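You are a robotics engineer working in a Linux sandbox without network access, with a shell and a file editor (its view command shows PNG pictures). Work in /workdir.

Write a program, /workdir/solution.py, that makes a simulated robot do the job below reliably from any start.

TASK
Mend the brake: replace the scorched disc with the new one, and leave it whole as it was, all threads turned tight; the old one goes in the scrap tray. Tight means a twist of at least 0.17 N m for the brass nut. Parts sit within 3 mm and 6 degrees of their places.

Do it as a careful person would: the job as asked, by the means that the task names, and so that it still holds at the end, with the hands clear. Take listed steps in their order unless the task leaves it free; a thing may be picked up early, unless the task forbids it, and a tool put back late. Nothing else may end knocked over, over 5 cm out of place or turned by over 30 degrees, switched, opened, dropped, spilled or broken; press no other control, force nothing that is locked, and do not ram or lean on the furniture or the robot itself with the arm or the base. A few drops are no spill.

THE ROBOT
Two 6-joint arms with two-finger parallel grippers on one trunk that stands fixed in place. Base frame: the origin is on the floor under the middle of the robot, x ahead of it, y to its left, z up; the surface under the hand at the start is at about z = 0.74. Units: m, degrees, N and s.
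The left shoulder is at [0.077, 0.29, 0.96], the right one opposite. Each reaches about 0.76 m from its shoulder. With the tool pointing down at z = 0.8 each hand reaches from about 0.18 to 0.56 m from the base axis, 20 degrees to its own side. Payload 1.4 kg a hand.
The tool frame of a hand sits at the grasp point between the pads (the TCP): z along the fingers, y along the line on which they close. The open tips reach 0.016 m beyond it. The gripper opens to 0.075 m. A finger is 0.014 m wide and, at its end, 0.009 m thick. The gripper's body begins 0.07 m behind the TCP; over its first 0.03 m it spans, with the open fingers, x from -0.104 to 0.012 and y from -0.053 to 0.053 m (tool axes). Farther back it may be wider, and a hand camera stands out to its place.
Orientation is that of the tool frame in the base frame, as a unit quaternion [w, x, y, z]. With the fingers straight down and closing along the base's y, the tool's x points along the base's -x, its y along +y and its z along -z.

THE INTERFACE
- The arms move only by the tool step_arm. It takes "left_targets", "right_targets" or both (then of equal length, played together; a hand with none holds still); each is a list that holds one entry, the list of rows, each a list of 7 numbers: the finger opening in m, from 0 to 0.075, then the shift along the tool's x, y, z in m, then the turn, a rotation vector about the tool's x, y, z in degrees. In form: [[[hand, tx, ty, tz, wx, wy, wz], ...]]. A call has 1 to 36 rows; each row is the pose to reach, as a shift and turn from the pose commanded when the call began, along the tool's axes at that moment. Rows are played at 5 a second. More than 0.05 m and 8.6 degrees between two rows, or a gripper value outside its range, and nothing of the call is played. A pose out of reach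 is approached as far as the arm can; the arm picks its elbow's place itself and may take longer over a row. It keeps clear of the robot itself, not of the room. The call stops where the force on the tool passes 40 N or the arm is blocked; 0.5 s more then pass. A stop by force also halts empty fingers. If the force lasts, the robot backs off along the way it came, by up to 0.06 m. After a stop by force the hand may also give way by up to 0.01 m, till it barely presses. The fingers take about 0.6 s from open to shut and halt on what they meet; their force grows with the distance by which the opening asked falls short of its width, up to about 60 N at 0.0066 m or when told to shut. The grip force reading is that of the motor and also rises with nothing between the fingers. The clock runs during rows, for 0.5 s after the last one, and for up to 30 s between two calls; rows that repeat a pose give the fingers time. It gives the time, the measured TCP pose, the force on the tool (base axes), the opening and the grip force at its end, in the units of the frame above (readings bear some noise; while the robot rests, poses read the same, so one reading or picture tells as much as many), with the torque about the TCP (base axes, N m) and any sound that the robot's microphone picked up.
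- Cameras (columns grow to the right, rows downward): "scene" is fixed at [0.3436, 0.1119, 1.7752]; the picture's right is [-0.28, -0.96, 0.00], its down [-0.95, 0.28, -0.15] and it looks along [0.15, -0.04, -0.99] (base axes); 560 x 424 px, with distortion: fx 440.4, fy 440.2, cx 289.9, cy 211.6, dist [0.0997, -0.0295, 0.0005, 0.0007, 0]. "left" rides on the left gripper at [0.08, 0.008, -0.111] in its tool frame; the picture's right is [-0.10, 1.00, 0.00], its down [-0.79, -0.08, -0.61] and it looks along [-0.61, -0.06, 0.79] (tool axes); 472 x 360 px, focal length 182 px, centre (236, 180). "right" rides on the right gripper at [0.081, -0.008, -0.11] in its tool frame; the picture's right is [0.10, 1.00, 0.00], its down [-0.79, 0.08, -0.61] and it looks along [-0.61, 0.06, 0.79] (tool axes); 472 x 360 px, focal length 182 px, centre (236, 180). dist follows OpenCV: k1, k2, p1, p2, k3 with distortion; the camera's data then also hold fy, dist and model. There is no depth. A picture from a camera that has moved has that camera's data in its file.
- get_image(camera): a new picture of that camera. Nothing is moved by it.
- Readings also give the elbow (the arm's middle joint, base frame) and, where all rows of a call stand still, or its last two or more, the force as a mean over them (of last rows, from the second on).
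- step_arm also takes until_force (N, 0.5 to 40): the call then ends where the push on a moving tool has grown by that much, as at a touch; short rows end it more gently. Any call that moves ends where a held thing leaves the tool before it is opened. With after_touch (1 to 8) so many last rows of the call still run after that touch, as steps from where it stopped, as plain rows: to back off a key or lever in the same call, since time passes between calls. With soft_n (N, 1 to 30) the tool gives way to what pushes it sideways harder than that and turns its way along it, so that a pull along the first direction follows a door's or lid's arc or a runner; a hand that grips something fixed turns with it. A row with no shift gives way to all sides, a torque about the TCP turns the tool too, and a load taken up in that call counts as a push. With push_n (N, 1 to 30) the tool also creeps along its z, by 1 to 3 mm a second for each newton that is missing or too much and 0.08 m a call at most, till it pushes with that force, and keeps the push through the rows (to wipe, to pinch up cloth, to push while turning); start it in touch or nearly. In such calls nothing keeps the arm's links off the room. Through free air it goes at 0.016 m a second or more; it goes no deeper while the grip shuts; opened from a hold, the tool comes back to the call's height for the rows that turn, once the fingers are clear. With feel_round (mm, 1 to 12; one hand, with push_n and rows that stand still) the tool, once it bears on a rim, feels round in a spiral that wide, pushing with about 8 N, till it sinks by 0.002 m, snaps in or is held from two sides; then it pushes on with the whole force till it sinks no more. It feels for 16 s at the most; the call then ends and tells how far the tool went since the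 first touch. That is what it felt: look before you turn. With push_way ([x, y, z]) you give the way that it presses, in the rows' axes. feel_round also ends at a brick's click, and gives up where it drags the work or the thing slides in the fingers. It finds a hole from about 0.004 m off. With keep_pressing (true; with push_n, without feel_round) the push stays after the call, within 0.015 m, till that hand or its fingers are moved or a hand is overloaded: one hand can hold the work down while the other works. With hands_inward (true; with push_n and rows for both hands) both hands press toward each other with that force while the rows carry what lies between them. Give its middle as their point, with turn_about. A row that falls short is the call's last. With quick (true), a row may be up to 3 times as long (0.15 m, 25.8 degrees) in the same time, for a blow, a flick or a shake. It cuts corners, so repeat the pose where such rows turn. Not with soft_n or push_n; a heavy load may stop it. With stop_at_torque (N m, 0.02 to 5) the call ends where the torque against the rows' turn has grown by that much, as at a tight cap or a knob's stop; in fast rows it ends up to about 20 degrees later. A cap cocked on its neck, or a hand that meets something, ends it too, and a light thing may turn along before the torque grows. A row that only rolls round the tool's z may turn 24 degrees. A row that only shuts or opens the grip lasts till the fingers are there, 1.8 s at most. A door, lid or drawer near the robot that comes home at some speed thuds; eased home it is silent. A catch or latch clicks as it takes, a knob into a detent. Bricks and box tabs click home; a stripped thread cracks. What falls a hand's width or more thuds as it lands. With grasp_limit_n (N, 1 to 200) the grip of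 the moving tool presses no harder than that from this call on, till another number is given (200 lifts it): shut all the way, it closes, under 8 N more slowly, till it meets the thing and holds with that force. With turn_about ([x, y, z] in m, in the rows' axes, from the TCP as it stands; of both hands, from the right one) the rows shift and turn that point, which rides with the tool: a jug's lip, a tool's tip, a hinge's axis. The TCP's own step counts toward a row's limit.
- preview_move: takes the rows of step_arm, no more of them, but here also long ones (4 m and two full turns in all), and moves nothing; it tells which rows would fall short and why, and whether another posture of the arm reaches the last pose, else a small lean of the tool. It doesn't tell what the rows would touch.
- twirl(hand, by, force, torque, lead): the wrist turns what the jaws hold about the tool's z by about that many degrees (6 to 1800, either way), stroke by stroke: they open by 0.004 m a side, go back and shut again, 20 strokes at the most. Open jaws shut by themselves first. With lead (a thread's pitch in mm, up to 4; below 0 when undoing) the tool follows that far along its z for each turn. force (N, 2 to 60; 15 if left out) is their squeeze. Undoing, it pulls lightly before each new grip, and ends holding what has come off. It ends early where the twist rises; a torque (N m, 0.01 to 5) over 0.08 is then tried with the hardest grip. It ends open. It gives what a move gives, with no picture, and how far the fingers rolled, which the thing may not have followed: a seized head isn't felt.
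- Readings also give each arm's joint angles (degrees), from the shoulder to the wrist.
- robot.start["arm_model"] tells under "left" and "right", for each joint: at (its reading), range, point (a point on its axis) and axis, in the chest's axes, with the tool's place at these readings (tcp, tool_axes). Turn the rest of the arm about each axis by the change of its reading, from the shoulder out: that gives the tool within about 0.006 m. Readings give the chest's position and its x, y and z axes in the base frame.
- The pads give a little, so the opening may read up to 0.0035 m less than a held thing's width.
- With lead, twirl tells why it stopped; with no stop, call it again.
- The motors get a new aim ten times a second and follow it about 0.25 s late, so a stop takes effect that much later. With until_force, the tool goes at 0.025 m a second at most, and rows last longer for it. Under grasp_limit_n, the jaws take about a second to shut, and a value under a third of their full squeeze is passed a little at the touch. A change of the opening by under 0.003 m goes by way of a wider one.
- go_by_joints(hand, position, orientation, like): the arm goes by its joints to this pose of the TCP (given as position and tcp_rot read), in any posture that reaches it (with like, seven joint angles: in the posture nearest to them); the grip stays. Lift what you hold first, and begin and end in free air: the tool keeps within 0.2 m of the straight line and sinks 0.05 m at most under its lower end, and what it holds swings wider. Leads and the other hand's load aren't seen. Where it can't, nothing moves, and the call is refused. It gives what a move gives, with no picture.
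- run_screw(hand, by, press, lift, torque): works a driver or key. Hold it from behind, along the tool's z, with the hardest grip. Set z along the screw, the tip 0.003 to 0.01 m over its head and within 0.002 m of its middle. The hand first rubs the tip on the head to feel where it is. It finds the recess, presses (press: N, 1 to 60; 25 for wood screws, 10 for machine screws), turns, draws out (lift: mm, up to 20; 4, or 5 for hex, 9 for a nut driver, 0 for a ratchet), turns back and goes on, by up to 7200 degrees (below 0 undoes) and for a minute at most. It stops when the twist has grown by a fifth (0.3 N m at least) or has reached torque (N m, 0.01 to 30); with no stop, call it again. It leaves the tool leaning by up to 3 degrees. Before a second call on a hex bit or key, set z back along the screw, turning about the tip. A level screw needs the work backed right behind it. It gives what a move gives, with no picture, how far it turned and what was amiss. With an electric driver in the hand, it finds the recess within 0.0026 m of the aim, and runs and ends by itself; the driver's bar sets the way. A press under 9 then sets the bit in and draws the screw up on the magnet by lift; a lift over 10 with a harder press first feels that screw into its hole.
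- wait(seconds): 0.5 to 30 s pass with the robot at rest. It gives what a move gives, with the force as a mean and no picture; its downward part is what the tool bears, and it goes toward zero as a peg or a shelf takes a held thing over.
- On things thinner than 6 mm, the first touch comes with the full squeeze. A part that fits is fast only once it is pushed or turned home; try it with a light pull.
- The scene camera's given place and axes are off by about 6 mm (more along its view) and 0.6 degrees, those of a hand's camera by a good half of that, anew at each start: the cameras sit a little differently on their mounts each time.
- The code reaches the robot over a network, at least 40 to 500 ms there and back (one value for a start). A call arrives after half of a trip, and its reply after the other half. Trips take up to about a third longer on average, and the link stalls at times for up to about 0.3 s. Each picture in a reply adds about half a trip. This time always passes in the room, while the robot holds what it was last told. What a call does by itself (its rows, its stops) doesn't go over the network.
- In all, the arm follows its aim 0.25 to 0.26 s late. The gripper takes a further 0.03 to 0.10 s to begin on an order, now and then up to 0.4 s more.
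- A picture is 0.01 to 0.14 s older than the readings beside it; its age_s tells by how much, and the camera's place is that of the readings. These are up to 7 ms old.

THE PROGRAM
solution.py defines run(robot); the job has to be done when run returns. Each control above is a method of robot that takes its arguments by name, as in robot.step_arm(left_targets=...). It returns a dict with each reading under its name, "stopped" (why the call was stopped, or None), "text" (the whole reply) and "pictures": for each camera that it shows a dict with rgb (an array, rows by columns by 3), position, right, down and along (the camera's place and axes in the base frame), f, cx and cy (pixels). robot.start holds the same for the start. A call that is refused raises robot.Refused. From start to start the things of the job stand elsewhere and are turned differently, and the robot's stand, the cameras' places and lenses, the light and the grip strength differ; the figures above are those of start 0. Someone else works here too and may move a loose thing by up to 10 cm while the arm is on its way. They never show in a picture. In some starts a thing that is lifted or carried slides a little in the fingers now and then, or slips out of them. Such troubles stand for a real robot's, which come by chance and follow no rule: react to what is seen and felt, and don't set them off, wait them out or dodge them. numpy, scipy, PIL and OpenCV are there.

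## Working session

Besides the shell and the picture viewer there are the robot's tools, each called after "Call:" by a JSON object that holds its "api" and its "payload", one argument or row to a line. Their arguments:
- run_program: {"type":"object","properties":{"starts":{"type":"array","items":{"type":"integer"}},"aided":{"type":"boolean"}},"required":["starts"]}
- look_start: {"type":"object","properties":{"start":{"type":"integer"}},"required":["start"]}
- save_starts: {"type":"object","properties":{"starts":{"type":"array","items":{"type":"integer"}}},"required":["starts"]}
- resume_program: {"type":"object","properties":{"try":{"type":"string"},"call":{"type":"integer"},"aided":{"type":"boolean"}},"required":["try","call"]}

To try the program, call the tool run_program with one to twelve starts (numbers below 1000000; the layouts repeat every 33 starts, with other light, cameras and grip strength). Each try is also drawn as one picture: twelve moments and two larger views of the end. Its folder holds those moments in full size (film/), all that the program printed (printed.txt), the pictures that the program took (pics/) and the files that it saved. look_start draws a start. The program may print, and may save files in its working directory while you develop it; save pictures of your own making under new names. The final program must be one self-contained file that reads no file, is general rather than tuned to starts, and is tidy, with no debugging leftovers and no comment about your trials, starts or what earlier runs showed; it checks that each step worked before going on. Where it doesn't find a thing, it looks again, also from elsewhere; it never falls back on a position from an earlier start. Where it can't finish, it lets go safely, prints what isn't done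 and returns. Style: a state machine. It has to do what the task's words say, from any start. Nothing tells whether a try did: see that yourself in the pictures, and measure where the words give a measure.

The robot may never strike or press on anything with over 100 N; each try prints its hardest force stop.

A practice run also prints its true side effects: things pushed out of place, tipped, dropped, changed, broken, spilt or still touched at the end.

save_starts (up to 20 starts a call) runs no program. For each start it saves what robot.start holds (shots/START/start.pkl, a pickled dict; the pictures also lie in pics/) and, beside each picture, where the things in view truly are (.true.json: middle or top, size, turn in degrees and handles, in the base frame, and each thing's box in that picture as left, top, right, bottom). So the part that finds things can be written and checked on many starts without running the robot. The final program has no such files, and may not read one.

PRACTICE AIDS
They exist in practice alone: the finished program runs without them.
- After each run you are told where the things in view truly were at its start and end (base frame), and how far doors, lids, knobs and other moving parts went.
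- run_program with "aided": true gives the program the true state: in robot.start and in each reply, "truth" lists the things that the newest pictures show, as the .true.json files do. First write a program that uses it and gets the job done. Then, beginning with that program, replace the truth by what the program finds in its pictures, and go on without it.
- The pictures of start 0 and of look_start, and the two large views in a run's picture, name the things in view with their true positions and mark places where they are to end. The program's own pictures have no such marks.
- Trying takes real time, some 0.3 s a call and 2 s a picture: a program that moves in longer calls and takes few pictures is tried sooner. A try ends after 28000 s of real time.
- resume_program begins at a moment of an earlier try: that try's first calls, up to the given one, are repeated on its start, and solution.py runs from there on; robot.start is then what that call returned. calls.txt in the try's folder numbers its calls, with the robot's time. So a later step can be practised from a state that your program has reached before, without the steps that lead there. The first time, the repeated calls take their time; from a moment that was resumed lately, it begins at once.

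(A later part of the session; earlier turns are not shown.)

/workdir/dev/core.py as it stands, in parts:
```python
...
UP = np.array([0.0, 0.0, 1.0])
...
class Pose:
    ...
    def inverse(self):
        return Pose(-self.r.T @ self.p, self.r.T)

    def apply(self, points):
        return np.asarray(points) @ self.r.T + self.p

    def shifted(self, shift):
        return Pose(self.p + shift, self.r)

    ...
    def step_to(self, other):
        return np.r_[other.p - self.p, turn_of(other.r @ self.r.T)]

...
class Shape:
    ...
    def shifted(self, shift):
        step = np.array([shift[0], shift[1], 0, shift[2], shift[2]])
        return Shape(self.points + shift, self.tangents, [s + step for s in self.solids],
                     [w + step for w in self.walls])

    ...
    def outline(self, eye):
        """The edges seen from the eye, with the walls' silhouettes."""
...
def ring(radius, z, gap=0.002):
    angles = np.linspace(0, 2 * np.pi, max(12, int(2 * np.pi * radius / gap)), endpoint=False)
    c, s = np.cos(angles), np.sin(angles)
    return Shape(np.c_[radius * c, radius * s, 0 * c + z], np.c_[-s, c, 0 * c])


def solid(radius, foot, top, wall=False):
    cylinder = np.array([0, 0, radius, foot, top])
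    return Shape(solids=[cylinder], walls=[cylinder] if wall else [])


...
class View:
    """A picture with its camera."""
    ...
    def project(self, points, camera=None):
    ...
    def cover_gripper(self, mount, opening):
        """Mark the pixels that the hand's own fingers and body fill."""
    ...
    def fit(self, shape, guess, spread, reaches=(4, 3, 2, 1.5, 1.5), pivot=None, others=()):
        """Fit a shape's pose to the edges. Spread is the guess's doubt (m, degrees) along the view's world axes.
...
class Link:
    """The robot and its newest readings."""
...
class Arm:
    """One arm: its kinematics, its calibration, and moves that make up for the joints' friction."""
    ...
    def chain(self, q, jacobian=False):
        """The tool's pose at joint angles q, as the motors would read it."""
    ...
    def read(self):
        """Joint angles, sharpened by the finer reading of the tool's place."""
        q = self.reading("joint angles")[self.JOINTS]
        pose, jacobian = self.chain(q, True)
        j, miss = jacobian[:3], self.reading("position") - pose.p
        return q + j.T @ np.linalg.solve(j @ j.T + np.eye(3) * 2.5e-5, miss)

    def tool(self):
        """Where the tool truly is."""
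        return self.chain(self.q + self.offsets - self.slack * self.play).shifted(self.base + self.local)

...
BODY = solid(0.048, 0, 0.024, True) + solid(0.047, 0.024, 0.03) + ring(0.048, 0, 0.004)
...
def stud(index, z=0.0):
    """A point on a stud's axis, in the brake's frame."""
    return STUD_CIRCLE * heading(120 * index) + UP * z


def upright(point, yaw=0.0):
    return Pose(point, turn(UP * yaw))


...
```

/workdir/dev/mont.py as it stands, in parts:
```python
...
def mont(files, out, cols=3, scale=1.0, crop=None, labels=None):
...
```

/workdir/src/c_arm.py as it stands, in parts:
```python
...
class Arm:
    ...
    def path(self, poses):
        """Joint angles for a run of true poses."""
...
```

```bash
cd /workdir; cat dev/build.sh dev/log.py dev/e8.py dev/e9.py dev/mock.py dev/mont.py
```

```text
#!/bin/sh
cd /workdir; cat src/a_head.py src/b_vision.py src/c_arm.py src/d_parts.py > dev/core.py; cat dev/core.py "$@" > solution.py; python3 -m py_compile solution.py; date


import pickle, time
np.set_printoptions(precision=4, suppress=True, linewidth=200)
LOG = []
_out = open('dev.txt', 'w')
BASE = [0]
def say(*a):
    print(BASE[0] + len(LOG) - 1, *a, file=_out, flush=True)
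_call = Link.call
def short(t):
    return {'brass nut': 'N', 'brake body': 'B', 'end plate': 'P', 'new disc': 'D', 'scorched disc': 'O', 'scrap tray': 'T'}.get(t['name'], t['name']) + ' %d %d %d y%d' % (*np.round(np.array(t['centre']) * 1000), t.get('yaw') or 0) + (' t%d' % t['tilt'] if t.get('tilt') else '')
TRUTH = {}
def _logged(self, name, **kw):
    if not LOG: LOG.append(('start', {}, self.robot.start))
    t = time.time(); o = _call(self, name, **kw); LOG.append((name, kw, o)); o['real'] = time.time() - t
    extra = [l for l in o['text'].split('\n') if not l.startswith(('left_', 'right_', 'chest', 'clock', 'left joints', 'right joints', 'taken'))]
    if extra: say('   >>', name, ' | '.join(extra)[:600])
    if name == 'get_image' and 'truth' in o:
        TRUTH['now'] = o
        s = [short(t) for t in o['truth'] if 'centre' in t and not any(w in t['name'] for w in ('cycloid', 'flange', 'leaflet', 'ring', 'bolt', 'cam', 'spray', 'housing', 'bearing'))]
        say('   truth', ' | '.join(x for x in s if x not in TRUTH.get('old', ())))
        TRUTH['old'] = s
    return o
Link.call = _logged
def save(): pickle.dump(LOG, open('log.pkl', 'wb'))
def thing(o, name): return [t for t in o['truth'] if t['name'] == name and 'centre' in t]
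def mm(step): return np.round(step * [1000, 1000, 1000, 1, 1, 1], 1)
def show(tag, A, goal=None):
    o = A.link.readings; h = A.side; T = A.tool()
    say(tag, 't', o['clock'], 'p', np.round(T.p * 1000, 1), '' if goal is None else mm(goal.step_to(T)), 'F', o[h + '_wrist_force'], 'M', o[h + '_moment'], 'op', o[h + '_opening'], o[h + '_finger_force'], 'lag', np.round(A.command - A.q, 1))
class _Out(pickle.Pickler):
    def persistent_id(self, o):
        if isinstance(o, Link): return 'Link()'
        if isinstance(o, type) and globals().get(o.__name__) is o and o.__module__ == Link.__module__: return o.__name__
def checkpoint(job, tag):
    n = BASE[0] + len(LOG) - 1
    with open('ck_%d.pkl' % n, 'wb') as f: _Out(f).dump((job, job.link.readings, job.link.robot.start if not BASE[0] else LOG[0][2]))
    say('CHECKPOINT', tag)
def restore(robot, run, n):
    link = Link(robot)
    class In(pickle.Unpickler):
        def persistent_load(self, pid): return link if pid == 'Link()' else globals()[pid]
    job, link.readings, start = In(open('/workdir/runs/%s/ck_%d.pkl' % (run, n), 'rb')).load()
    BASE[0] = n; LOG.append(('start', {}, start))
    return job


class Job:
    def __init__(self, robot):
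        self.link = Link(robot); self.arm = Arm(self.link, 'left')
        self.nuts = {0: 0.0, 1: 0.0, 2: 0.0}; self.plate_on = True

    def brake_shape(self):
        s = BODY + PLATE.shifted(UP * PLATE_SEAT) if self.plate_on else BODY
        for k, rise in self.nuts.items(): s = s + NUT.shifted(stud(k, NUT_SEAT + rise))
        return s

    def see_brake(self, anchored=False, first=False, others=()):
        A = self.arm; v = A.look(); piv = A.tool().p; g = B = self.brake
        if first:
            m = cv2.GaussianBlur(((v.lab[..., 2] > 15) & (v.lab[..., 1] > -8)).astype(np.float32), (0, 0), 5)
            N = np.array([.039 * heading(120 * k) + UP * .066 for k in range(3)]); sp = np.array([.004, .004, .004, 2.5, 2.5, 3])
            X = np.random.default_rng(0).normal(size=(2000, 6)) * sp; sc = []
            for x in X:
                uv = v.project(B.nudged(x, piv).apply(N)).round().astype(int); sc.append(m[uv[:, 1].clip(0, 359), uv[:, 0].clip(0, 471)].sum() - .01 * ((x / sp) ** 2).sum())
            g = B.nudged(X[np.argsort(sc)[-20:]].mean(0), piv)
        p, q = v.fit(self.brake_shape(), g, [.005] * 3 + [2] * 3, (7, 6, 5, 4, 3, 3, 2, 2, 1.5, 1.5), piv, others)
        before = A.tool(); rel = p.inverse() @ before
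        if not anchored:
            B = upright(np.zeros(3), bearing(p.r[:, 0])); B = B.shifted(at_height(before.p - B.apply(rel.p), TABLE))
        A.learn(B @ rel @ A.mount, anchored)
        if not anchored: self.brake = B.shifted(flat(A.tool().p - before.p))
        say('look q %.2f' % q, 'surprise', mm(before.step_to(B @ rel)), 'B', np.round(self.brake.p[:2] * 1000, 1), '%.1f' % bearing(self.brake.r[:, 0]), 'off', np.round(A.offsets, 1), 'local %.1f' % (A.local[2] * 1000), 'play %.2f' % A.play[0])
        v.pose = A.tool() @ A.mount
        return v

    def sweep(self, point):
        A = self.arm; az = A.azimuth(point); best = None
        for pitch in (12, 16, 20, 24, 28, 32):
            ends = []
            for way in (-1, 1):
                half = 0
                while half < 100 and A.reaches(pinch(point, az + way * (half + 5), pitch)): half += 5
                ends.append(az + way * half)
            score = ends[1] - ends[0] - 3 * pitch
            if ends[1] > ends[0] and (best is None or score > best[0]): best = score, pitch, *ends
        return best[1:]

    def nut_point(self, k):
        return self.brake.apply(stud(k, max(BOSS_TOP + .0025, NUT_SEAT + self.nuts[k] + .0125)))

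    def setup(self):
        A = self.arm; c = np.array(thing(self.link.robot.start, 'brake body')[0]['centre']); self.brake = upright(at_height(c, TABLE)); az = A.azimuth(c)
        for i, (r, z, yaw, pitch) in enumerate([(-.03, .86, 0, 14), (-.01, .84, -60, 18), (-.01, .84, 60, 18), (0, .835, 0, 28)]):
            p = at_height(c + r * heading(az), z)
            while not A.reaches(pinch(p, az + yaw, pitch), 45): p = p - .01 * heading(az)
            G = pinch(p, az + yaw, pitch); A.move(G); show('view', A, G); self.see_brake(True, i == 0)

    def unscrew(self, k, step):
        A = self.arm; pitch, lo, hi = self.sweep(self.nut_point(k)); say('sweep', pitch, lo, hi); Q = {'quick': True} if step > 8 else {}
        G = pinch(self.nut_point(k) + UP * .022, lo, pitch); A.move(G, opening=.045); show('above', A, G); self.see_brake()
        G = pinch(self.nut_point(k), lo, pitch); A.move(G, pace=.008); turned = 0
        while turned < 3000:
            t0 = time.time(); show('at', A, G); self.see_brake()
            p = self.nut_point(k); G = pinch(p, lo, pitch); A.trim(G, .002); show('trim', A, G)
            A.grip(0., 40 if turned == 0 else 25); show('grip', A, G)
            first = turned == 0; end = lo + 40 if first else hi
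            turned += end - lo; self.nuts[k] = min(turned / 360, 6) * THREAD_PITCH
            A.follow(arc(p, p + UP * (end - lo) / 360e3, lo, end, pitch, 5 if first else step), settle=1, free=False, force=-UP * 10 if first else None, **({} if first else Q)); show('turned %d' % turned, A, pinch(p, end, pitch))
            if first: A.move(pinch(p, end, pitch), free=False, settle=1)
            if turned > 2100:
                z0 = A.tool().p[2]; A.move(pinch(p + UP * .007, end, pitch), free=False); show('pull', A, pinch(p, end, pitch))
                if A.tool().p[2] > p[2] + (pinch(p, end, pitch).p[2] - p[2]) + .005: break
                A.move(pinch(p, end, pitch), free=False, settle=1)
            A.grip(.045)
            A.follow(arc(p, self.nut_point(k), end, lo, pitch, step), **Q); G = pinch(self.nut_point(k), lo, pitch); say('real %.0f' % (time.time() - t0))
        del self.nuts[k]
        A.move(pinch(p + UP * .03, end, pitch)); self.see_brake()
        return pitch, p[2] - (TABLE + NUT_SEAT + .006)

    def park(self, spot, pitch, depth, opening):
        A = self.arm; yaw = A.azimuth(spot); T = A.tool()
        G = pinch(at_height(spot, TABLE + depth + .02), yaw, pitch)
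        A.move(Pose(at_height(G.p, T.p[2]), G.r), G); show('over', A, G); A.look()
        G = pinch(at_height(spot, TABLE + depth), yaw, pitch); A.move(G.shifted(-UP * .003), pace=.005, free=False); show('down', A, G); A.look()
        A.grip(opening); A.move(G.shifted(UP * .075)); A.look()

def run(robot):
    try: main(robot)
    finally: save()
def main(robot):
    J = Job(robot); A = J.arm; J.setup(); c = J.brake.p.copy()
    step = 7.2 if abs(c[0] - .505) < .01 else 14
    for i, k in enumerate((2, 1, 0)):
        pitch, depth = J.unscrew(k, step); checkpoint(J, 'holding nut')
        J.park(c + [-.09, .11 + .055 * i, 0], pitch, depth, .045); checkpoint(J, 'parked')
    az = A.azimuth(c); pitch = next(p for p in range(12, 40, 4) if A.reaches(pinch(J.brake.apply(UP * .09), 0, p), 45)); yaw = 0
    G = pinch(J.brake.apply(UP * .075), yaw, pitch); A.move(G, opening=.056); J.see_brake()
    G = pinch(J.brake.apply(UP * .047), yaw, pitch); A.move(G, pace=.008); A.trim(G, .0012); show('boss', A, G); J.see_brake()
    A.grip(0., 50); show('grip', A, G); A.look()
    A.move(G.shifted(UP * .012), pace=.003, free=False); show('lift', A, G); A.look(); A.doubt += .5
    A.move(G.shifted(UP * .045), pace=.006); show('lift', A, G); A.look(); J.plate_on = False; checkpoint(J, 'holding plate')
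    J.park(c + [.02, .16, 0], pitch, .008, .056)
    for yaw, pitch, z, r in ((0, 14, .83, 0), (-60, 20, .80, 0), (60, 20, .80, 0), (0, 40, .80, .01), (0, 0, .85, .02), (0, 25, .805, .03)):
        p = at_height(c + r * heading(az), z)
        while not A.reaches(pinch(p, az + yaw, pitch), 40): p = p - .01 * heading(az)
        A.move(pinch(p, az + yaw, pitch), opening=.075); A.look()
    checkpoint(J, 'open')
NUT2 = solid(0.012, 0.014, 0.026, True) + solid(0.007, 0, 0.014, True) + ring(0.012, 0.026) + ring(0.0033, 0.026) + ring(.007, 0, .0015) + ring(.012, .014)
_main8 = main
def main(robot):
    c = thing(robot.start, 'brake body')[0]['centre']
    if abs(c[0] - .455) > .01: return _main8(robot)
    variant = c[1] > .19
    J = Job(robot); A = J.arm; J.setup(); k = 2
    pitch, depth = J.unscrew(k, 14); checkpoint(J, 'holding nut')
    _, lo, hi = J.sweep(J.brake.apply(stud(k, .06)))
    held = A.tool().inverse() @ upright(A.tool().apply(FINGERTIP) - UP * (depth + .0015))
    def measure(spread):
        nonlocal held
        v = J.see_brake(others=[(NUT2, A.tool() @ held)])
        p, q = v.fit(NUT2, A.tool() @ held, spread, (6, 4, 3, 2, 1.5, 1.5), A.tool().apply(FINGERTIP)); held = A.tool().inverse() @ p
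        say('nut q %.2f' % q, 'mouth-stud', np.round((p.p - J.brake.apply(stud(k, STUD_TOP))) * 1000, 1), 'tilt %.1f' % p.tilt(), 'held', np.round(held.p * 1000, 1))
    measure([.004, .004, .0015, 1.5, 1.5, .01])
    def pose(off, z, yaw):
        R = attitude(yaw, pitch); return Pose(J.brake.apply(stud(k, z)) + off - R @ held.p, R)
    def spin(off, z, a, b, force=None, **kw):
        n = int(np.ceil(abs(b - a) / 7)); return A.follow([pose(off, z, a + (b - a) * i / n) for i in range(1, n + 1)], settle=1, free=False, force=force, **kw)
    y0 = hi - 80
    offs = [(0, 0), (2, 0), (0, 2), (-3.5, 0), (0, -3.5)] if variant else [(-1.5, -1), (2, 2), (4, 0), (0, 5)]
    for off in offs + [None]:
        last = off is None; off = np.r_[off or (0, 0), 0] / 1000; say('=== offset', off * 1000)
        if last: y0 = hi
        A.move(pose(off, STUD_TOP + .02, y0)); G = pose(off, STUD_TOP + .003, y0); A.move(G, pace=.005); measure([.001, .001, .0005, .5, .5, .01])
        G = pose(off, STUD_TOP + .003, y0); A.trim(G, .0008); show('hover', A, G); measure([.001, .001, .0005, .5, .5, .01])
        G = pose(off, STUD_TOP - .002, y0); A.move(G, pace=.002, free=False, force=-UP * 3); show('down', A, G); measure([.001, .001, .0005, .5, .5, .01])
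        spin(off, STUD_TOP - .002, y0, lo, -UP * 3); show('cw', A, pose(off, STUD_TOP - .002, lo)); measure([.001, .001, .0005, .5, .5, .01])
        G = pose(0 * off, STUD_TOP + .005, lo); A.move(G, free=False); show('pull', A, G); A.look()
        if last: break
        if A.tool().p[2] < G.p[2] - .003:
            spin(0 * off, STUD_TOP - .002, lo, hi); show('ccw', A)
            A.move(pose(0 * off, STUD_TOP + .008, hi), free=False); show('lift', A); A.look()
    A.move(pose(off, STUD_TOP - .002, lo), free=False); checkpoint(J, 'started')
    turned = hi - lo; J.nuts[k] = .006 - turned / 360e3
    for i in range(16):
        p = J.nut_point(k); A.grip(.045); A.follow(arc(p, p, lo, hi, pitch, 14), quick=True); J.see_brake()
        p = J.nut_point(k); G = pinch(p, hi, pitch); A.trim(G, .002); A.grip(0., 30); show('grip', A, G); end = 1500 < turned
        r = A.follow(arc(p, p - UP * .0005, hi, lo, pitch, 7 if end else 14), settle=1, free=False, **({'stop_at_torque': .1, 'force': -UP * 8} if end else {'quick': True}))
        yaw = A.yaw(A.tool()); turned += hi - yaw; J.nuts[k] = max(0, .006 - turned / 360e3); show('turned %d yaw %.1f' % (turned, yaw), A)
        if r: break
    A.look(); checkpoint(J, 'seated')
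    for i in range(1, 16):
        A.follow([pinch(p, yaw - 1.5 * i, pitch)], settle=3, free=False, force=-UP * 12); show('tighten %.1f' % (1.5 * i), A, pinch(p, yaw, pitch)); A.look()
        if abs(A.reading('moment')[2]) > (.45 if variant else .9): break
    A.follow([pinch(p, A.yaw(A.tool()), pitch)], free=False); A.grip(.045); A.move(A.tool().shifted(UP * .05)); A.look()
import sys, os, pickle, importlib.util, numpy as np
spec = importlib.util.spec_from_file_location('sol', '/workdir/solution.py'); os.makedirs('/tmp/mock', exist_ok=True); os.chdir('/tmp/mock')
S = importlib.util.module_from_spec(spec); spec.loader.exec_module(S)
import json
n = int(sys.argv[1]); start = pickle.load(open(f'/workdir/shots/{n}/start.pkl', 'rb'))
truth = {}
for c in ('left', 'right', 'scene'):
    d = json.load(open(f'/workdir/shots/{n}/pics/000_{c}.true.json'))
    for t in (d if isinstance(d, list) else d['things']): truth[(t['name'], str(t.get('centre')))] = t
start['truth'] = list(truth.values())
S.View.fit = lambda self, shape, guess, *a, **k: (guess, .6)
class Robot:
    class Refused(Exception): pass
    def __init__(s):
        s.start = start; s.o = dict(start); s.arms = {h: S.Arm(S.Link(s), h) for h in ('left', 'right')}; s.C = {h: a.chain(a.q) for h, a in s.arms.items()}
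    def step_arm(s, **kw):
        o = dict(s.o); o['text'] = ''; o['stopped'] = None
        for h, a in s.arms.items():
            if h + '_targets' not in kw: continue
            rows = np.array(kw[h + '_targets'][0]); assert len(rows) <= 36; C = s.C[h]; last = C; k = 3 if kw.get('quick') else 1
            for r in rows:
                P = C @ S.Pose(r[1:4], S.turn(r[4:])); d = last.step_to(P); assert S.norm(d[:3]) < .05 * k and S.norm(d[3:]) < 8.6 * k and 0 <= r[0] <= .075; last = P
                qc = a.solve(P, a.command); assert qc is not None, P.p
                a.command = qc; a.q = np.clip(a.q, qc - a.FRICTION, qc + a.FRICTION)
            s.C[h] = last; q = np.zeros(7); q[a.JOINTS] = a.q
            o[h + '_joint angles'] = list(q); o[h + '_position'] = list(a.chain(a.q).p); o[h + '_opening'] = max(rows[-1][0], .0226); o['clock'] = round(o['clock'] + .7 + .2 * len(rows), 1)
        s.o = o; return o
    def get_image(s, camera): return {'text': '', 'pictures': start['pictures'], 'truth': start['truth']}
S.run(Robot())
import sys
from PIL import Image, ImageDraw
def mont(files, out, cols=3, scale=1.0, crop=None, labels=None):
    ims=[Image.open(f).convert('RGB') if isinstance(f,str) else Image.fromarray(f) for f in files]
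    if crop: ims=[i.crop(crop) for i in ims]
    ims=[i.resize((int(i.width*scale),int(i.height*scale)),Image.BICUBIC) for i in ims]
    w=max(i.width for i in ims); h=max(i.height for i in ims)
    rows=(len(ims)+cols-1)//cols
    M=Image.new('RGB',(w*cols,h*rows))
    for k,i in enumerate(ims):
        l=labels[k] if labels else (files[k].split('/')[-1] if isinstance(files[k],str) else str(k))
        ImageDraw.Draw(i).text((3,3),str(l),fill=(255,0,255))
        M.paste(i,(w*(k%cols),h*(k//cols)))
    M.save(out)
```

```bash
cd /workdir; ls runs; ls runs/010_start14 runs/010_start14/pics | head -50; ls shots | wc -l; nproc; free -g; cat shots/0/pics/000_left.true.json | head -c 3000
```

```text
003_start14
004_start19
004_start20
004_start4
004_start7
005_start14
005_start23
005_start7
006_start14
007_start14
008_start14
009_start14
009_start7
010_start1
010_start10
010_start14
010_start23
010_start5
010_start7
runs/010_start14:
calls.txt
ck_164.pkl
ck_171.pkl
ck_255.pkl
ck_262.pkl
ck_272.pkl
ck_291.pkl
ck_89.pkl
ck_96.pkl
dev.txt
film
film.png
log.pkl
pics
printed.txt
solution.py

runs/010_start14/pics:
000_left.json
000_left.png
000_right.json
000_right.png
000_scene.json
000_scene.png
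002_left.json
002_left.png
005_left.json
005_left.png
008_left.json
008_left.png
010_left.json
010_left.png
013_left.json
013_left.png
015_left.json
015_left.png
022_left.json
022_left.png
031_left.json
031_left.png
038_left.json
038_left.png
045_left.json
045_left.png
052_left.json
052_left.png
059_left.json
059_left.png
066_left.json
33
2
               total        used        free      shared  buff/cache   available
Mem:               3           0           3           0           0           3
Swap:              0           0           0
{"time_s": 0.0, "things": [{"name": "new disc", "centre": [0.394, -0.026, 0.744], "size": [0.056, 0.056, 0.009], "yaw": 19.0, "tilt": 0, "foot_top_z": [0.74, 0.749], "box": [145, 138, 175, 165]}, {"name": "end plate", "centre": [0.505, 0.11, 0.788], "size": [0.094, 0.094, 0.018], "yaw": -90.0, "tilt": 0, "foot_top_z": [0.779, 0.797], "box": [210, 184, 252, 216]}, {"name": "brass nut", "centre": [0.544, 0.11, 0.798], "size": [0.024, 0.024, 0.026], "yaw": -90.0, "tilt": 0, "foot_top_z": [0.785, 0.811], "box": [226, 213, 237, 227]}, {"name": "brass nut", "centre": [0.486, 0.144, 0.798], "size": [0.024, 0.024, 0.026], "yaw": -90.0, "tilt": 0, "foot_top_z": [0.785, 0.811], "box": [240, 193, 252, 208]}, {"name": "brass nut", "centre": [0.486, 0.076, 0.798], "size": [0.024, 0.024, 0.026], "yaw": -90.0, "tilt": 0, "foot_top_z": [0.785, 0.811], "box": [207, 194, 219, 209]}, {"name": "scrap tray", "top": [0.509, -0.15, 0.744], "size": [0.104, 0.104], "yaw": 159.0}, {"name": "scrap tray", "centre": [0.509, -0.15, 0.754], "size": [0.11, 0.11, 0.028], "yaw": 159.0, "tilt": 0, "foot_top_z": [0.74, 0.768], "box": [93, 175, 149, 220]}, {"name": "brake body", "centre": [0.505, 0.11, 0.767], "size": [0.096, 0.096, 0.053], "yaw": -90.0, "tilt": 0, "foot_top_z":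 [0.74, 0.793], "box": [210, 173, 252, 197]}, {"name": "steel cycloid disc", "centre": [0.434, -0.449, 0.744], "size": [0.057, 0.058, 0.009], "yaw": -55.0, "tilt": 0, "foot_top_z": [0.74, 0.749]}, {"name": "output flange", "centre": [0.535, -0.43, 0.769], "size": [0.046, 0.046, 0.058], "yaw": -80.0, "tilt": 0, "foot_top_z": [0.74, 0.798], "box": [25, 202, 36, 220]}]}
```

View /workdir/start0/pics/000_scene.png

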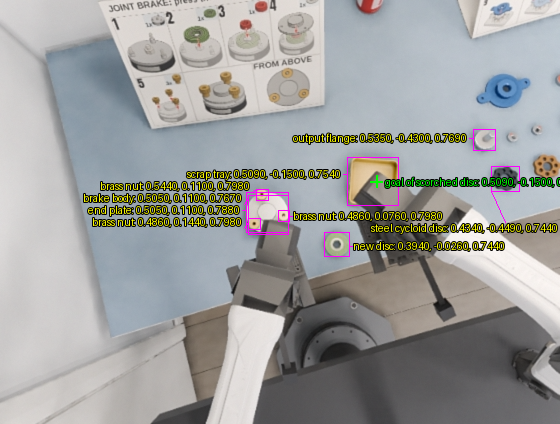

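```bash
cd /workdir; python3 -c "
import sys,glob; sys.path.insert(0,'dev')
from mont import mont
f=sorted(glob.glob('runs/010_start14/pics/*_left.png'))[-6:]
print(f)
mont(f,'/tmp/m.png',cols=3,scale=1.4)
"; tail -40 runs/010_start14/dev.txt | cut -c1-260
```

```text
['runs/010_start14/pics/327_left.png', 'runs/010_start14/pics/329_left.png', 'runs/010_start14/pics/331_left.png', 'runs/010_start14/pics/333_left.png', 'runs/010_start14/pics/335_left.png', 'runs/010_start14/pics/337_left.png']
249 at t 524.0 p [443.7 168.8 820.3] [-0.3  0.7 -0.3  0.5 -0.1  0. ] F [-4.5, 1.1, 0.2] M [-0.07, -0.09, 0.05] op 0.0446 0.0 lag [ 0.2  1.1 -0.9  0.8  0.1 -0.6]
250    truth N 525 148 751 y125 t71
250 look q 0.46 surprise [ 0.   0.  -0.7  0.   0.1  0. ] B [404.  159.2] 7.8 off [ 0.7  0.2 -0.2 -0.   1.3 -0. ] local 0.1 play 0.13
250 trim t 524.0 p [443.8 168.8 819.6] [-0.6  1.4 -1.   0.5 -0.1  0. ] F [-4.5, 1.1, 0.2] M [-0.07, -0.09, 0.05] op 0.0446 0.0 lag [ 0.2  1.1 -0.9  0.8  0.1 -0.6]
251 grip t 526.4 p [444.3 168.5 819.7] [-0.   1.1 -0.9  0.4 -0.3 -0.2] F [-2.2, 1.0, 0.0] M [-0.02, -0.01, 0.03] op 0.0001 33.4 lag [ 0.2  1.1 -0.9  0.9  0.1 -0.4]
252 turned 2640 t 530.4 p [441.9 160.3 821.9] [-0.2 -0.9  1.3 -0.6  0.3 -0.5] F [-5.3, 1.1, -0.1] M [0.01, -0.03, -0.03] op 0.0001 33.9 lag [-0.1  1.  -0.6  0.5  0.   1.2]
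253 pull t 531.8 p [442.2 160.8 826.6] [ 0.1 -0.4  6.  -0.2  0.6 -0.2] F [-0.1, 0.5, -2.4] M [-0.05, -0.02, 0.0] op 0.0001 34.1 lag [ 0.4 -1.7 -0.2  0.2  1.   0.8]
255    truth 
255 look q 0.52 surprise [ 0.   0.  -1.9 -2.4  0.2 -0. ] B [405.7 156. ] 8.1 off [ 0.6  0.2  0.1 -0.4  1.3 -0.2] local -1.7 play 0.13
255 CHECKPOINT holding nut
256 over t 537.7 p [309.7 379.2 786.2] [-2.1  0.1 -3.4 -0.3  0.6  0. ] F [1.3, -0.3, 1.3] M [-0.01, 0.04, 0.08] op 0.0001 34.1 lag [-0.2  0.6  0.8 -0.6 -0.6 -0.4]
257    truth 
258 down t 539.8 p [310.  379.2 763.9] [-1.8  0.2 -5.7 -0.1  0.5 -0. ] F [0.2, 0.7, 2.0] M [-0.03, 0.04, -0.01] op 0.0001 33.6 lag [ 0.4  0.5  0.8 -0.5  0.6  0.7]
259    truth O 407 158 774 y-81
262    truth 
262 CHECKPOINT parked
264    truth 
264 look q 0.50 surprise [0.  0.  1.1 0.3 0.5 0. ] B [405.3 159.6] 8.1 off [ 0.4  0.2  0.1 -0.3  1.3 -0.4] local -0.6 play 0.13
265 boss t 548.7 p [402.4 160.4 803.9] [ 0.4  0.8 -0.2  0.1 -0.1  0.1] F [-0.2, -0.4, 2.4] M [-0.04, 0.04, 0.0] op 0.0561 0.1 lag [-0.2  1.2  0.8 -0.6  0.5 -0.5]
266    truth 
266 look q 0.52 surprise [ 0.   0.   0.6 -0.2  0.3 -0. ] B [405.9 159. ] 8.1 off [ 0.2  0.1  0.1 -0.2  1.2 -0.5] local -0.0 play 0.13
267 grip t 550.5 p [403.  159.3 804.6] [ 1.1 -0.3  0.5 -0.4 -0.2  0.1] F [-0.5, -1.1, 4.3] M [0.08, -0.02, 0.05] op 0.041 49.9 lag [-0.2  1.2  0.8 -0.4  0.8 -0.5]
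268    truth P 407 158 789 y-80
269 lift t 552.6 p [402.9 158.8 813.2] [ 0.9 -0.7  9.1 -0.2 -0.1 -0. ] F [1.4, 0.1, -3.9] M [-0.04, 0.02, 0.03] op 0.041 49.9 lag [ 0.3 -1.6 -0.9  1.4  0.7 -0.5]
270    truth P 406 158 796 y-81
271 lift t 555.1 p [400.3 160.6 846.1] [-1.7  1.  41.9  0.2  0.3 -0.1] F [1.4, -0.2, -3.4] M [-0.05, 0.0, 0.07] op 0.041 49.9 lag [ 0.3 -1.1 -0.9  0.8  0.5 -0.4]
272    truth P 404 160 829 y-81 t1 | O 407 158 774 y-81
272 CHECKPOINT holding plate
273 over t 558.5 p [419.7 323.4 783.4] [-2.   3.6 -1.7  0.2  0.5  0.3] F [0.1, 0.2, 0.7] M [0.02, 0.07, 0.09] op 0.041 49.8 lag [-0.3  1.   0.8 -0.8 -0.6 -0.5]
274    truth P 424 322 767 y-77 t1 | retaining collar 407 158 784 y-80
275 down t 560.8 p [422.2 318.2 764.6] [ 0.5 -1.6 -0.5  0.1 -0.3 -0.2] F [1.5, 1.0, 4.4] M [0.14, 0.17, -0.05] op 0.041 49.3 lag [ 0.   1.6  0.7 -0.8 -0.6  0.4]
276    truth P 427 316 749 y-78
279    truth 
281    truth 
283    truth 
285    truth 
287    truth 
289    truth 
291    truth 
291 CHECKPOINT open
```

View /tmp/m.png

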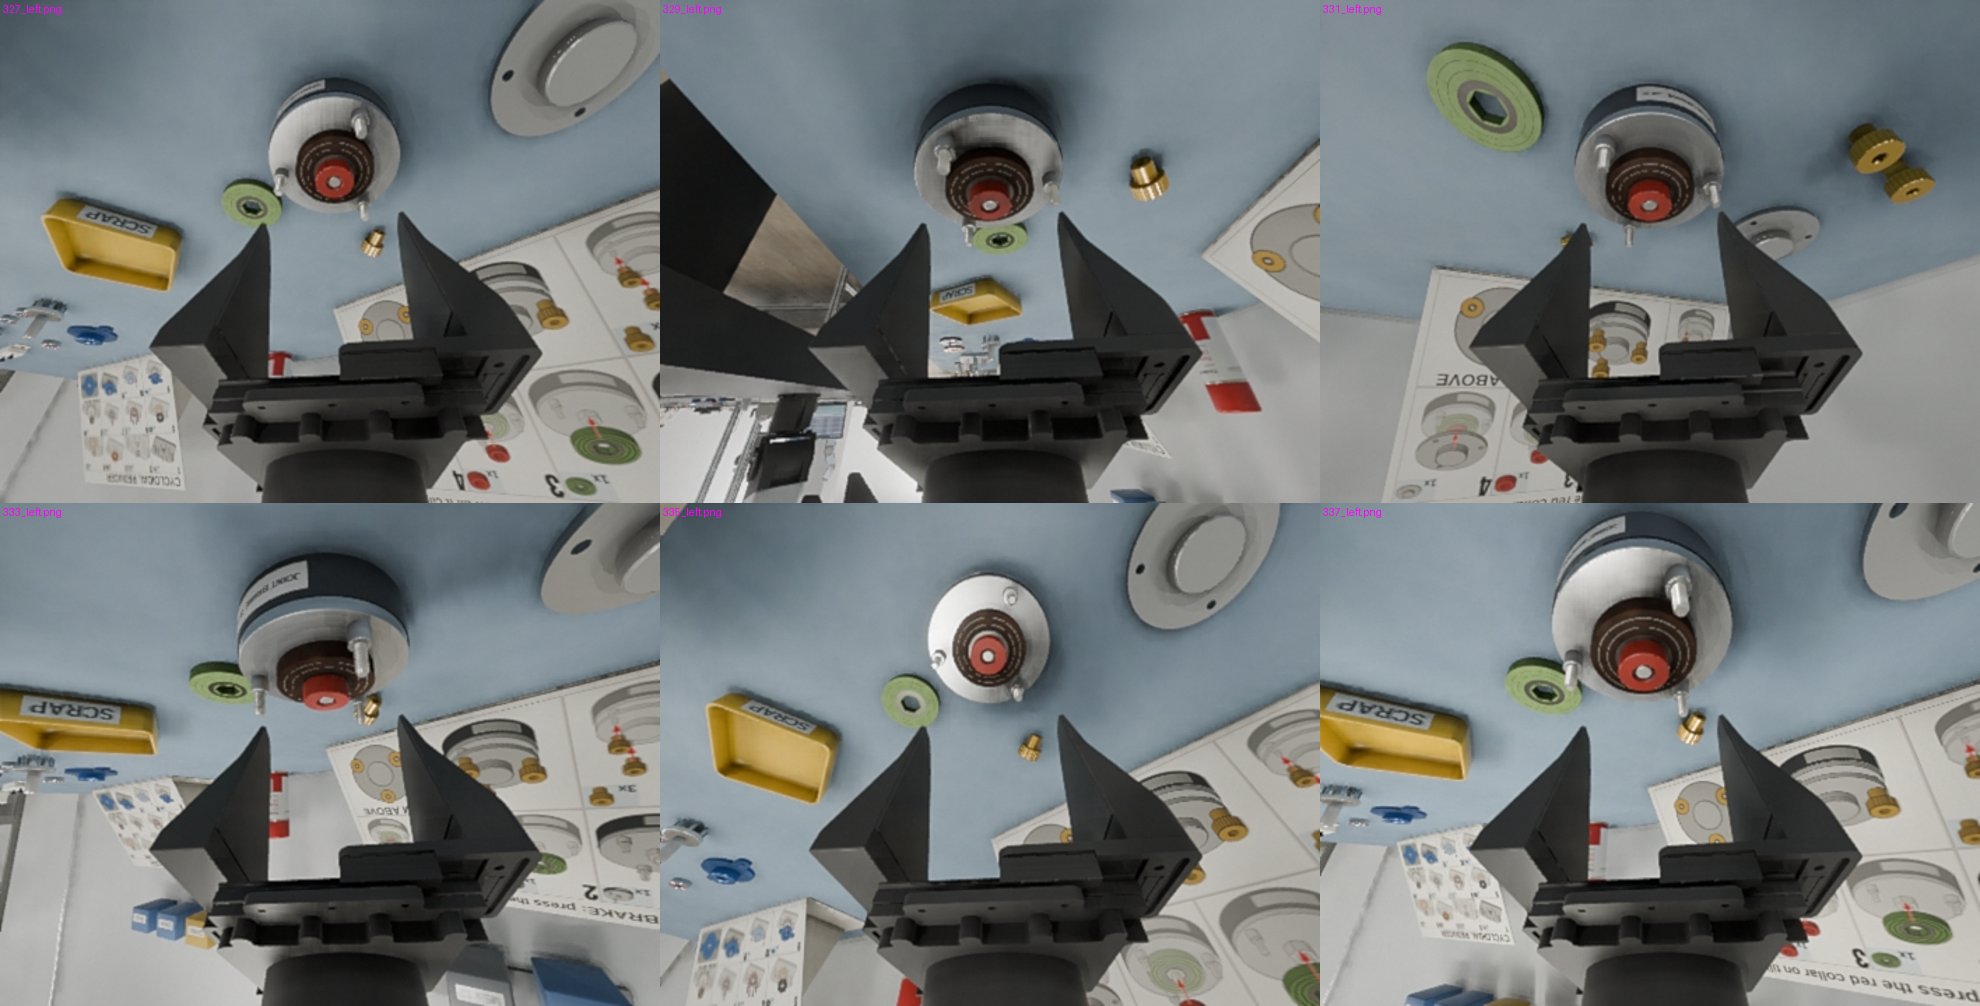

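```bash
cd /workdir; cat dev/t7.py | head -60; python3 - <<'E'
import pickle
L=pickle.load(open('runs/010_start14/log.pkl','rb'))
print(len(L))
for i in (274,281,291):
    o=L[i][2]
    print(i,L[i][0])
    for t in o.get('truth',[]):
        if any(w in t['name'] for w in('collar','disc','plate','brake','nut')) : print('  ',t)
E
```

```text
import sys, pickle, json, glob; sys.path.insert(0,'dev')
from core import *
np.set_printoptions(precision=3, suppress=True, linewidth=200)
class R: start = pickle.load(open('shots/14/start.pkl','rb'))
L = Link(R); A = Arm(L,'left')
PINCH=np.array([0,0,.008])
def at(point, yaw, pitch):
    R = attitude(yaw, pitch); return Pose(point - R @ PINCH, R)
for r in (.33,.38,.43,.46,.48,.50,.52,.54,.555,.567):
    p=at_height(A.points[0]+r*heading(0),.806); row=[]
    for pitch in (8,12,16,20,24,28,32,36,40):
        q=A.solve(at(p,0,pitch),A.q); h=0
        while q is not None and q[2]>36 and h<115:
            h+=5; q=A.solve(at(p,h,pitch),q)
        row.append(h-5)
    print(r,row)
for s in range(33):
    T={}
    for f in glob.glob(f'shots/{s}/pics/*.true.json'):
        d=json.load(open(f))
        for t in (d if isinstance(d,list) else d.get('things',[])):
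            if 'centre' in t or 'middle' in t: T.setdefault(t['name'],t)
    g=lambda n: np.array(T[n].get('centre',T[n].get('middle')))[:2] if n in T else np.array([np.nan]*2)
    b=g('brake body'); print(s,b,'disc',g('new disc')-b,'tray',g('scrap tray')-b,'leaf',g('brake leaflet')-b, 'R %.3f'%np.hypot(*(b+[.039,0]-[.06,.3])))
292
274 get_image
   {'name': 'new disc', 'centre': [0.423, 0.061, 0.744], 'size': [0.056, 0.056, 0.009], 'yaw': -16.0, 'tilt': 0, 'foot_top_z': [0.74, 0.749]}
   {'name': 'end plate', 'centre': [0.424, 0.322, 0.767], 'size': [0.094, 0.094, 0.018], 'yaw': -77.0, 'tilt': 1, 'foot_top_z': [0.758, 0.777]}
   {'name': 'retaining collar', 'centre': [0.407, 0.158, 0.784], 'size': [0.026, 0.026, 0.01], 'yaw': -80.0, 'tilt': 0, 'foot_top_z': [0.779, 0.789]}
   {'name': 'brass nut', 'centre': [0.525, 0.148, 0.751], 'size': [0.024, 0.024, 0.026], 'yaw': 125.0, 'tilt': 71, 'foot_top_z': [0.735, 0.767]}
   {'name': 'brass nut', 'centre': [0.319, 0.322, 0.753], 'size': [0.024, 0.024, 0.026], 'yaw': -94.0, 'tilt': 0, 'foot_top_z': [0.74, 0.766]}
   {'name': 'brass nut', 'centre': [0.319, 0.268, 0.753], 'size': [0.024, 0.024, 0.026], 'yaw': -57.0, 'tilt': 0, 'foot_top_z': [0.74, 0.766]}
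   {'name': 'scorched disc', 'centre': [0.407, 0.158, 0.774], 'size': [0.056, 0.056, 0.009], 'yaw': -81.0, 'tilt': 0, 'foot_top_z': [0.77, 0.779]}
   {'name': 'brake body', 'centre': [0.407, 0.158, 0.767], 'size': [0.096, 0.096, 0.053], 'yaw': -80.0, 'tilt': 0, 'foot_top_z': [0.74, 0.793]}
   {'name': 'brake leaflet', 'centre': [0.721, 0.246, 0.873], 'size': [0.42, 0.193, 0.265], 'yaw': -78.0, 'tilt': 0, 'foot_top_z': [0.74, 1.005]}
   {'name': 'steel cycloid disc', 'centre': [0.334, -0.399, 0.744], 'size': [0.057, 0.058, 0.009], 'yaw': -55.0, 'tilt': 0, 'foot_top_z': [0.74, 0.749]}
281 get_image
   {'name': 'new disc', 'centre': [0.423, 0.061, 0.744], 'size': [0.056, 0.056, 0.009], 'yaw': -16.0, 'tilt': 0, 'foot_top_z': [0.74, 0.749]}
   {'name': 'end plate', 'centre': [0.427, 0.316, 0.749], 'size': [0.094, 0.094, 0.018], 'yaw': -78.0, 'tilt': 0, 'foot_top_z': [0.74, 0.758]}
   {'name': 'retaining collar', 'centre': [0.407, 0.158, 0.784], 'size': [0.026, 0.026, 0.01], 'yaw': -80.0, 'tilt': 0, 'foot_top_z': [0.779, 0.789]}
   {'name': 'brass nut', 'centre': [0.525, 0.148, 0.751], 'size': [0.024, 0.024, 0.026], 'yaw': 125.0, 'tilt': 71, 'foot_top_z': [0.735, 0.767]}
   {'name': 'brass nut', 'centre': [0.319, 0.322, 0.753], 'size': [0.024, 0.024, 0.026], 'yaw': -94.0, 'tilt': 0, 'foot_top_z': [0.74, 0.766]}
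   {'name': 'brass nut', 'centre': [0.319, 0.268, 0.753], 'size': [0.024, 0.024, 0.026], 'yaw': -57.0, 'tilt': 0, 'foot_top_z': [0.74, 0.766]}
   {'name': 'scorched disc', 'centre': [0.407, 0.158, 0.774], 'size': [0.056, 0.056, 0.009], 'yaw': -81.0, 'tilt': 0, 'foot_top_z': [0.77, 0.779]}
   {'name': 'brake body', 'centre': [0.407, 0.158, 0.767], 'size': [0.096, 0.096, 0.053], 'yaw': -80.0, 'tilt': 0, 'foot_top_z': [0.74, 0.793]}
   {'name': 'brake leaflet', 'centre': [0.721, 0.246, 0.873], 'size': [0.42, 0.193, 0.265], 'yaw': -78.0, 'tilt': 0, 'foot_top_z': [0.74, 1.005]}
   {'name': 'steel cycloid disc', 'centre': [0.334, -0.399, 0.744], 'size': [0.057, 0.058, 0.009], 'yaw': -55.0, 'tilt': 0, 'foot_top_z': [0.74, 0.749]}
291 get_image
   {'name': 'new disc', 'centre': [0.423, 0.061, 0.744], 'size': [0.056, 0.056, 0.009], 'yaw': -16.0, 'tilt': 0, 'foot_top_z': [0.74, 0.749]}
   {'name': 'end plate', 'centre': [0.427, 0.316, 0.749], 'size': [0.094, 0.094, 0.018], 'yaw': -78.0, 'tilt': 0, 'foot_top_z': [0.74, 0.758]}
   {'name': 'retaining collar', 'centre': [0.407, 0.158, 0.784], 'size': [0.026, 0.026, 0.01], 'yaw': -80.0, 'tilt': 0, 'foot_top_z': [0.779, 0.789]}
   {'name': 'brass nut', 'centre': [0.525, 0.148, 0.751], 'size': [0.024, 0.024, 0.026], 'yaw': 125.0, 'tilt': 71, 'foot_top_z': [0.735, 0.767]}
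   {'name': 'brass nut', 'centre': [0.319, 0.322, 0.753], 'size': [0.024, 0.024, 0.026], 'yaw': -94.0, 'tilt': 0, 'foot_top_z': [0.74, 0.766]}
   {'name': 'brass nut', 'centre': [0.319, 0.268, 0.753], 'size': [0.024, 0.024, 0.026], 'yaw': -57.0, 'tilt': 0, 'foot_top_z': [0.74, 0.766]}
   {'name': 'scorched disc', 'centre': [0.407, 0.158, 0.774], 'size': [0.056, 0.056, 0.009], 'yaw': -81.0, 'tilt': 0, 'foot_top_z': [0.77, 0.779]}
   {'name': 'brake body', 'centre': [0.407, 0.158, 0.767], 'size': [0.096, 0.096, 0.053], 'yaw': -80.0, 'tilt': 0, 'foot_top_z': [0.74, 0.793]}
   {'name': 'brake leaflet', 'centre': [0.721, 0.246, 0.873], 'size': [0.42, 0.193, 0.265], 'yaw': -78.0, 'tilt': 0, 'foot_top_z': [0.74, 1.005]}
   {'name': 'steel cycloid disc', 'centre': [0.334, -0.399, 0.744], 'size': [0.057, 0.058, 0.009], 'yaw': -55.0, 'tilt': 0, 'foot_top_z': [0.74, 0.749]}
```

```bash
cd /workdir; cat > dev/ovl.py <<'E'
import sys; sys.path.insert(0,'/workdir/dev')
from core import *
from PIL import Image, ImageDraw
def overlay(view, items, centre, half=60, k=6, dots=True):
    u,v = np.round(view.project(np.asarray(centre))).astype(int)
    box=(u-half,v-half,u+half,v+half)
    im=Image.fromarray(view.rgb).crop(box).resize((2*half*k,)*2,Image.BICUBIC); d=ImageDraw.Draw(im)
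    if dots:
      for shape,pose in items:
        pts,_=shape.outline(pose.inverse().apply(view.pose.p))
        for x,y in view.project(pose.apply(pts)):
            x=(x+.5-box[0])*k; y=(y+.5-box[1])*k; d.ellipse([x-1,y-1,x+1,y+1],fill=(0,255,0))
    return np.array(im)
E
cat > /tmp/t.py <<'E'
import sys,pickle; sys.path.insert(0,'dev')
from ovl import *
from mont import mont
np.set_printoptions(precision=4,suppress=True,linewidth=200)
L=pickle.load(open('runs/010_start14/log.pkl','rb'))
class R: start=L[0][2]
A=Arm(Link(R),'left')
S=BODY+ring(.047,.03,.003)+solid(.028,.03,.039)+ring(.028,.039)+ring(.028,.03)+solid(.013,.039,.049,True)+ring(.013,.049)+ring(.013,.039)
for k in range(3): S=S+(solid(.003,.039,.053,True)+solid(.005,.03,.039,True)+ring(.005,.03,.0015)+ring(.005,.039,.0015)+ring(.003,.053,.0015)).shifted(stud(k))
out=[];raw=[]
for i in (281,283,285,287,289,291):
    o=L[i][2]; A.link.readings=L[i-1][2]; A.q=A.read()
    v=View(o['pictures']['left'],A.chain(A.q+np.array([.2,.1,.1,-.2,1.2,-.5]))@A.mount); v.cover_gripper(A.mount,.075)
    B=upright([.406,.159,.74],9)
    p,q=v.fit(S,B,[.005]*3+[2]*3,(7,6,5,4,3,3,2,2,1.5,1.5),A.tool().p)
    print(i,q,B.step_to(p))
    out.append(overlay(v,[(S,p)],p.apply(UP*.035),65,5)); raw.append(overlay(v,[(S,p)],p.apply(UP*.035),65,5,False))
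mont(out,'/tmp/m.png',cols=3); mont(raw,'/tmp/m2.png',cols=3)
E
python3 /tmp/t.py
```

```text
281 0.5463535967941867 [ 0.0024  0.0006 -0.0022  0.7171 -0.2986  0.7358]
283 0.5279809507535298 [ 0.0023  0.0008 -0.0027  0.6707 -0.2765  0.8256]
285 0.5021076907257991 [ 0.002  -0.0004 -0.0022  0.5717 -0.0895  0.4443]
287 0.4849147952107881 [ 0.0032 -0.     -0.0008  0.3074 -0.1848  1.0037]
289 0.5502109597643249 [ 0.0025 -0.0008 -0.0047 -0.7236 -2.9989  0.0201]
291 0.5433486959807954 [ 0.0027  0.0001 -0.0007  0.4359  0.2155  1.2661]
```

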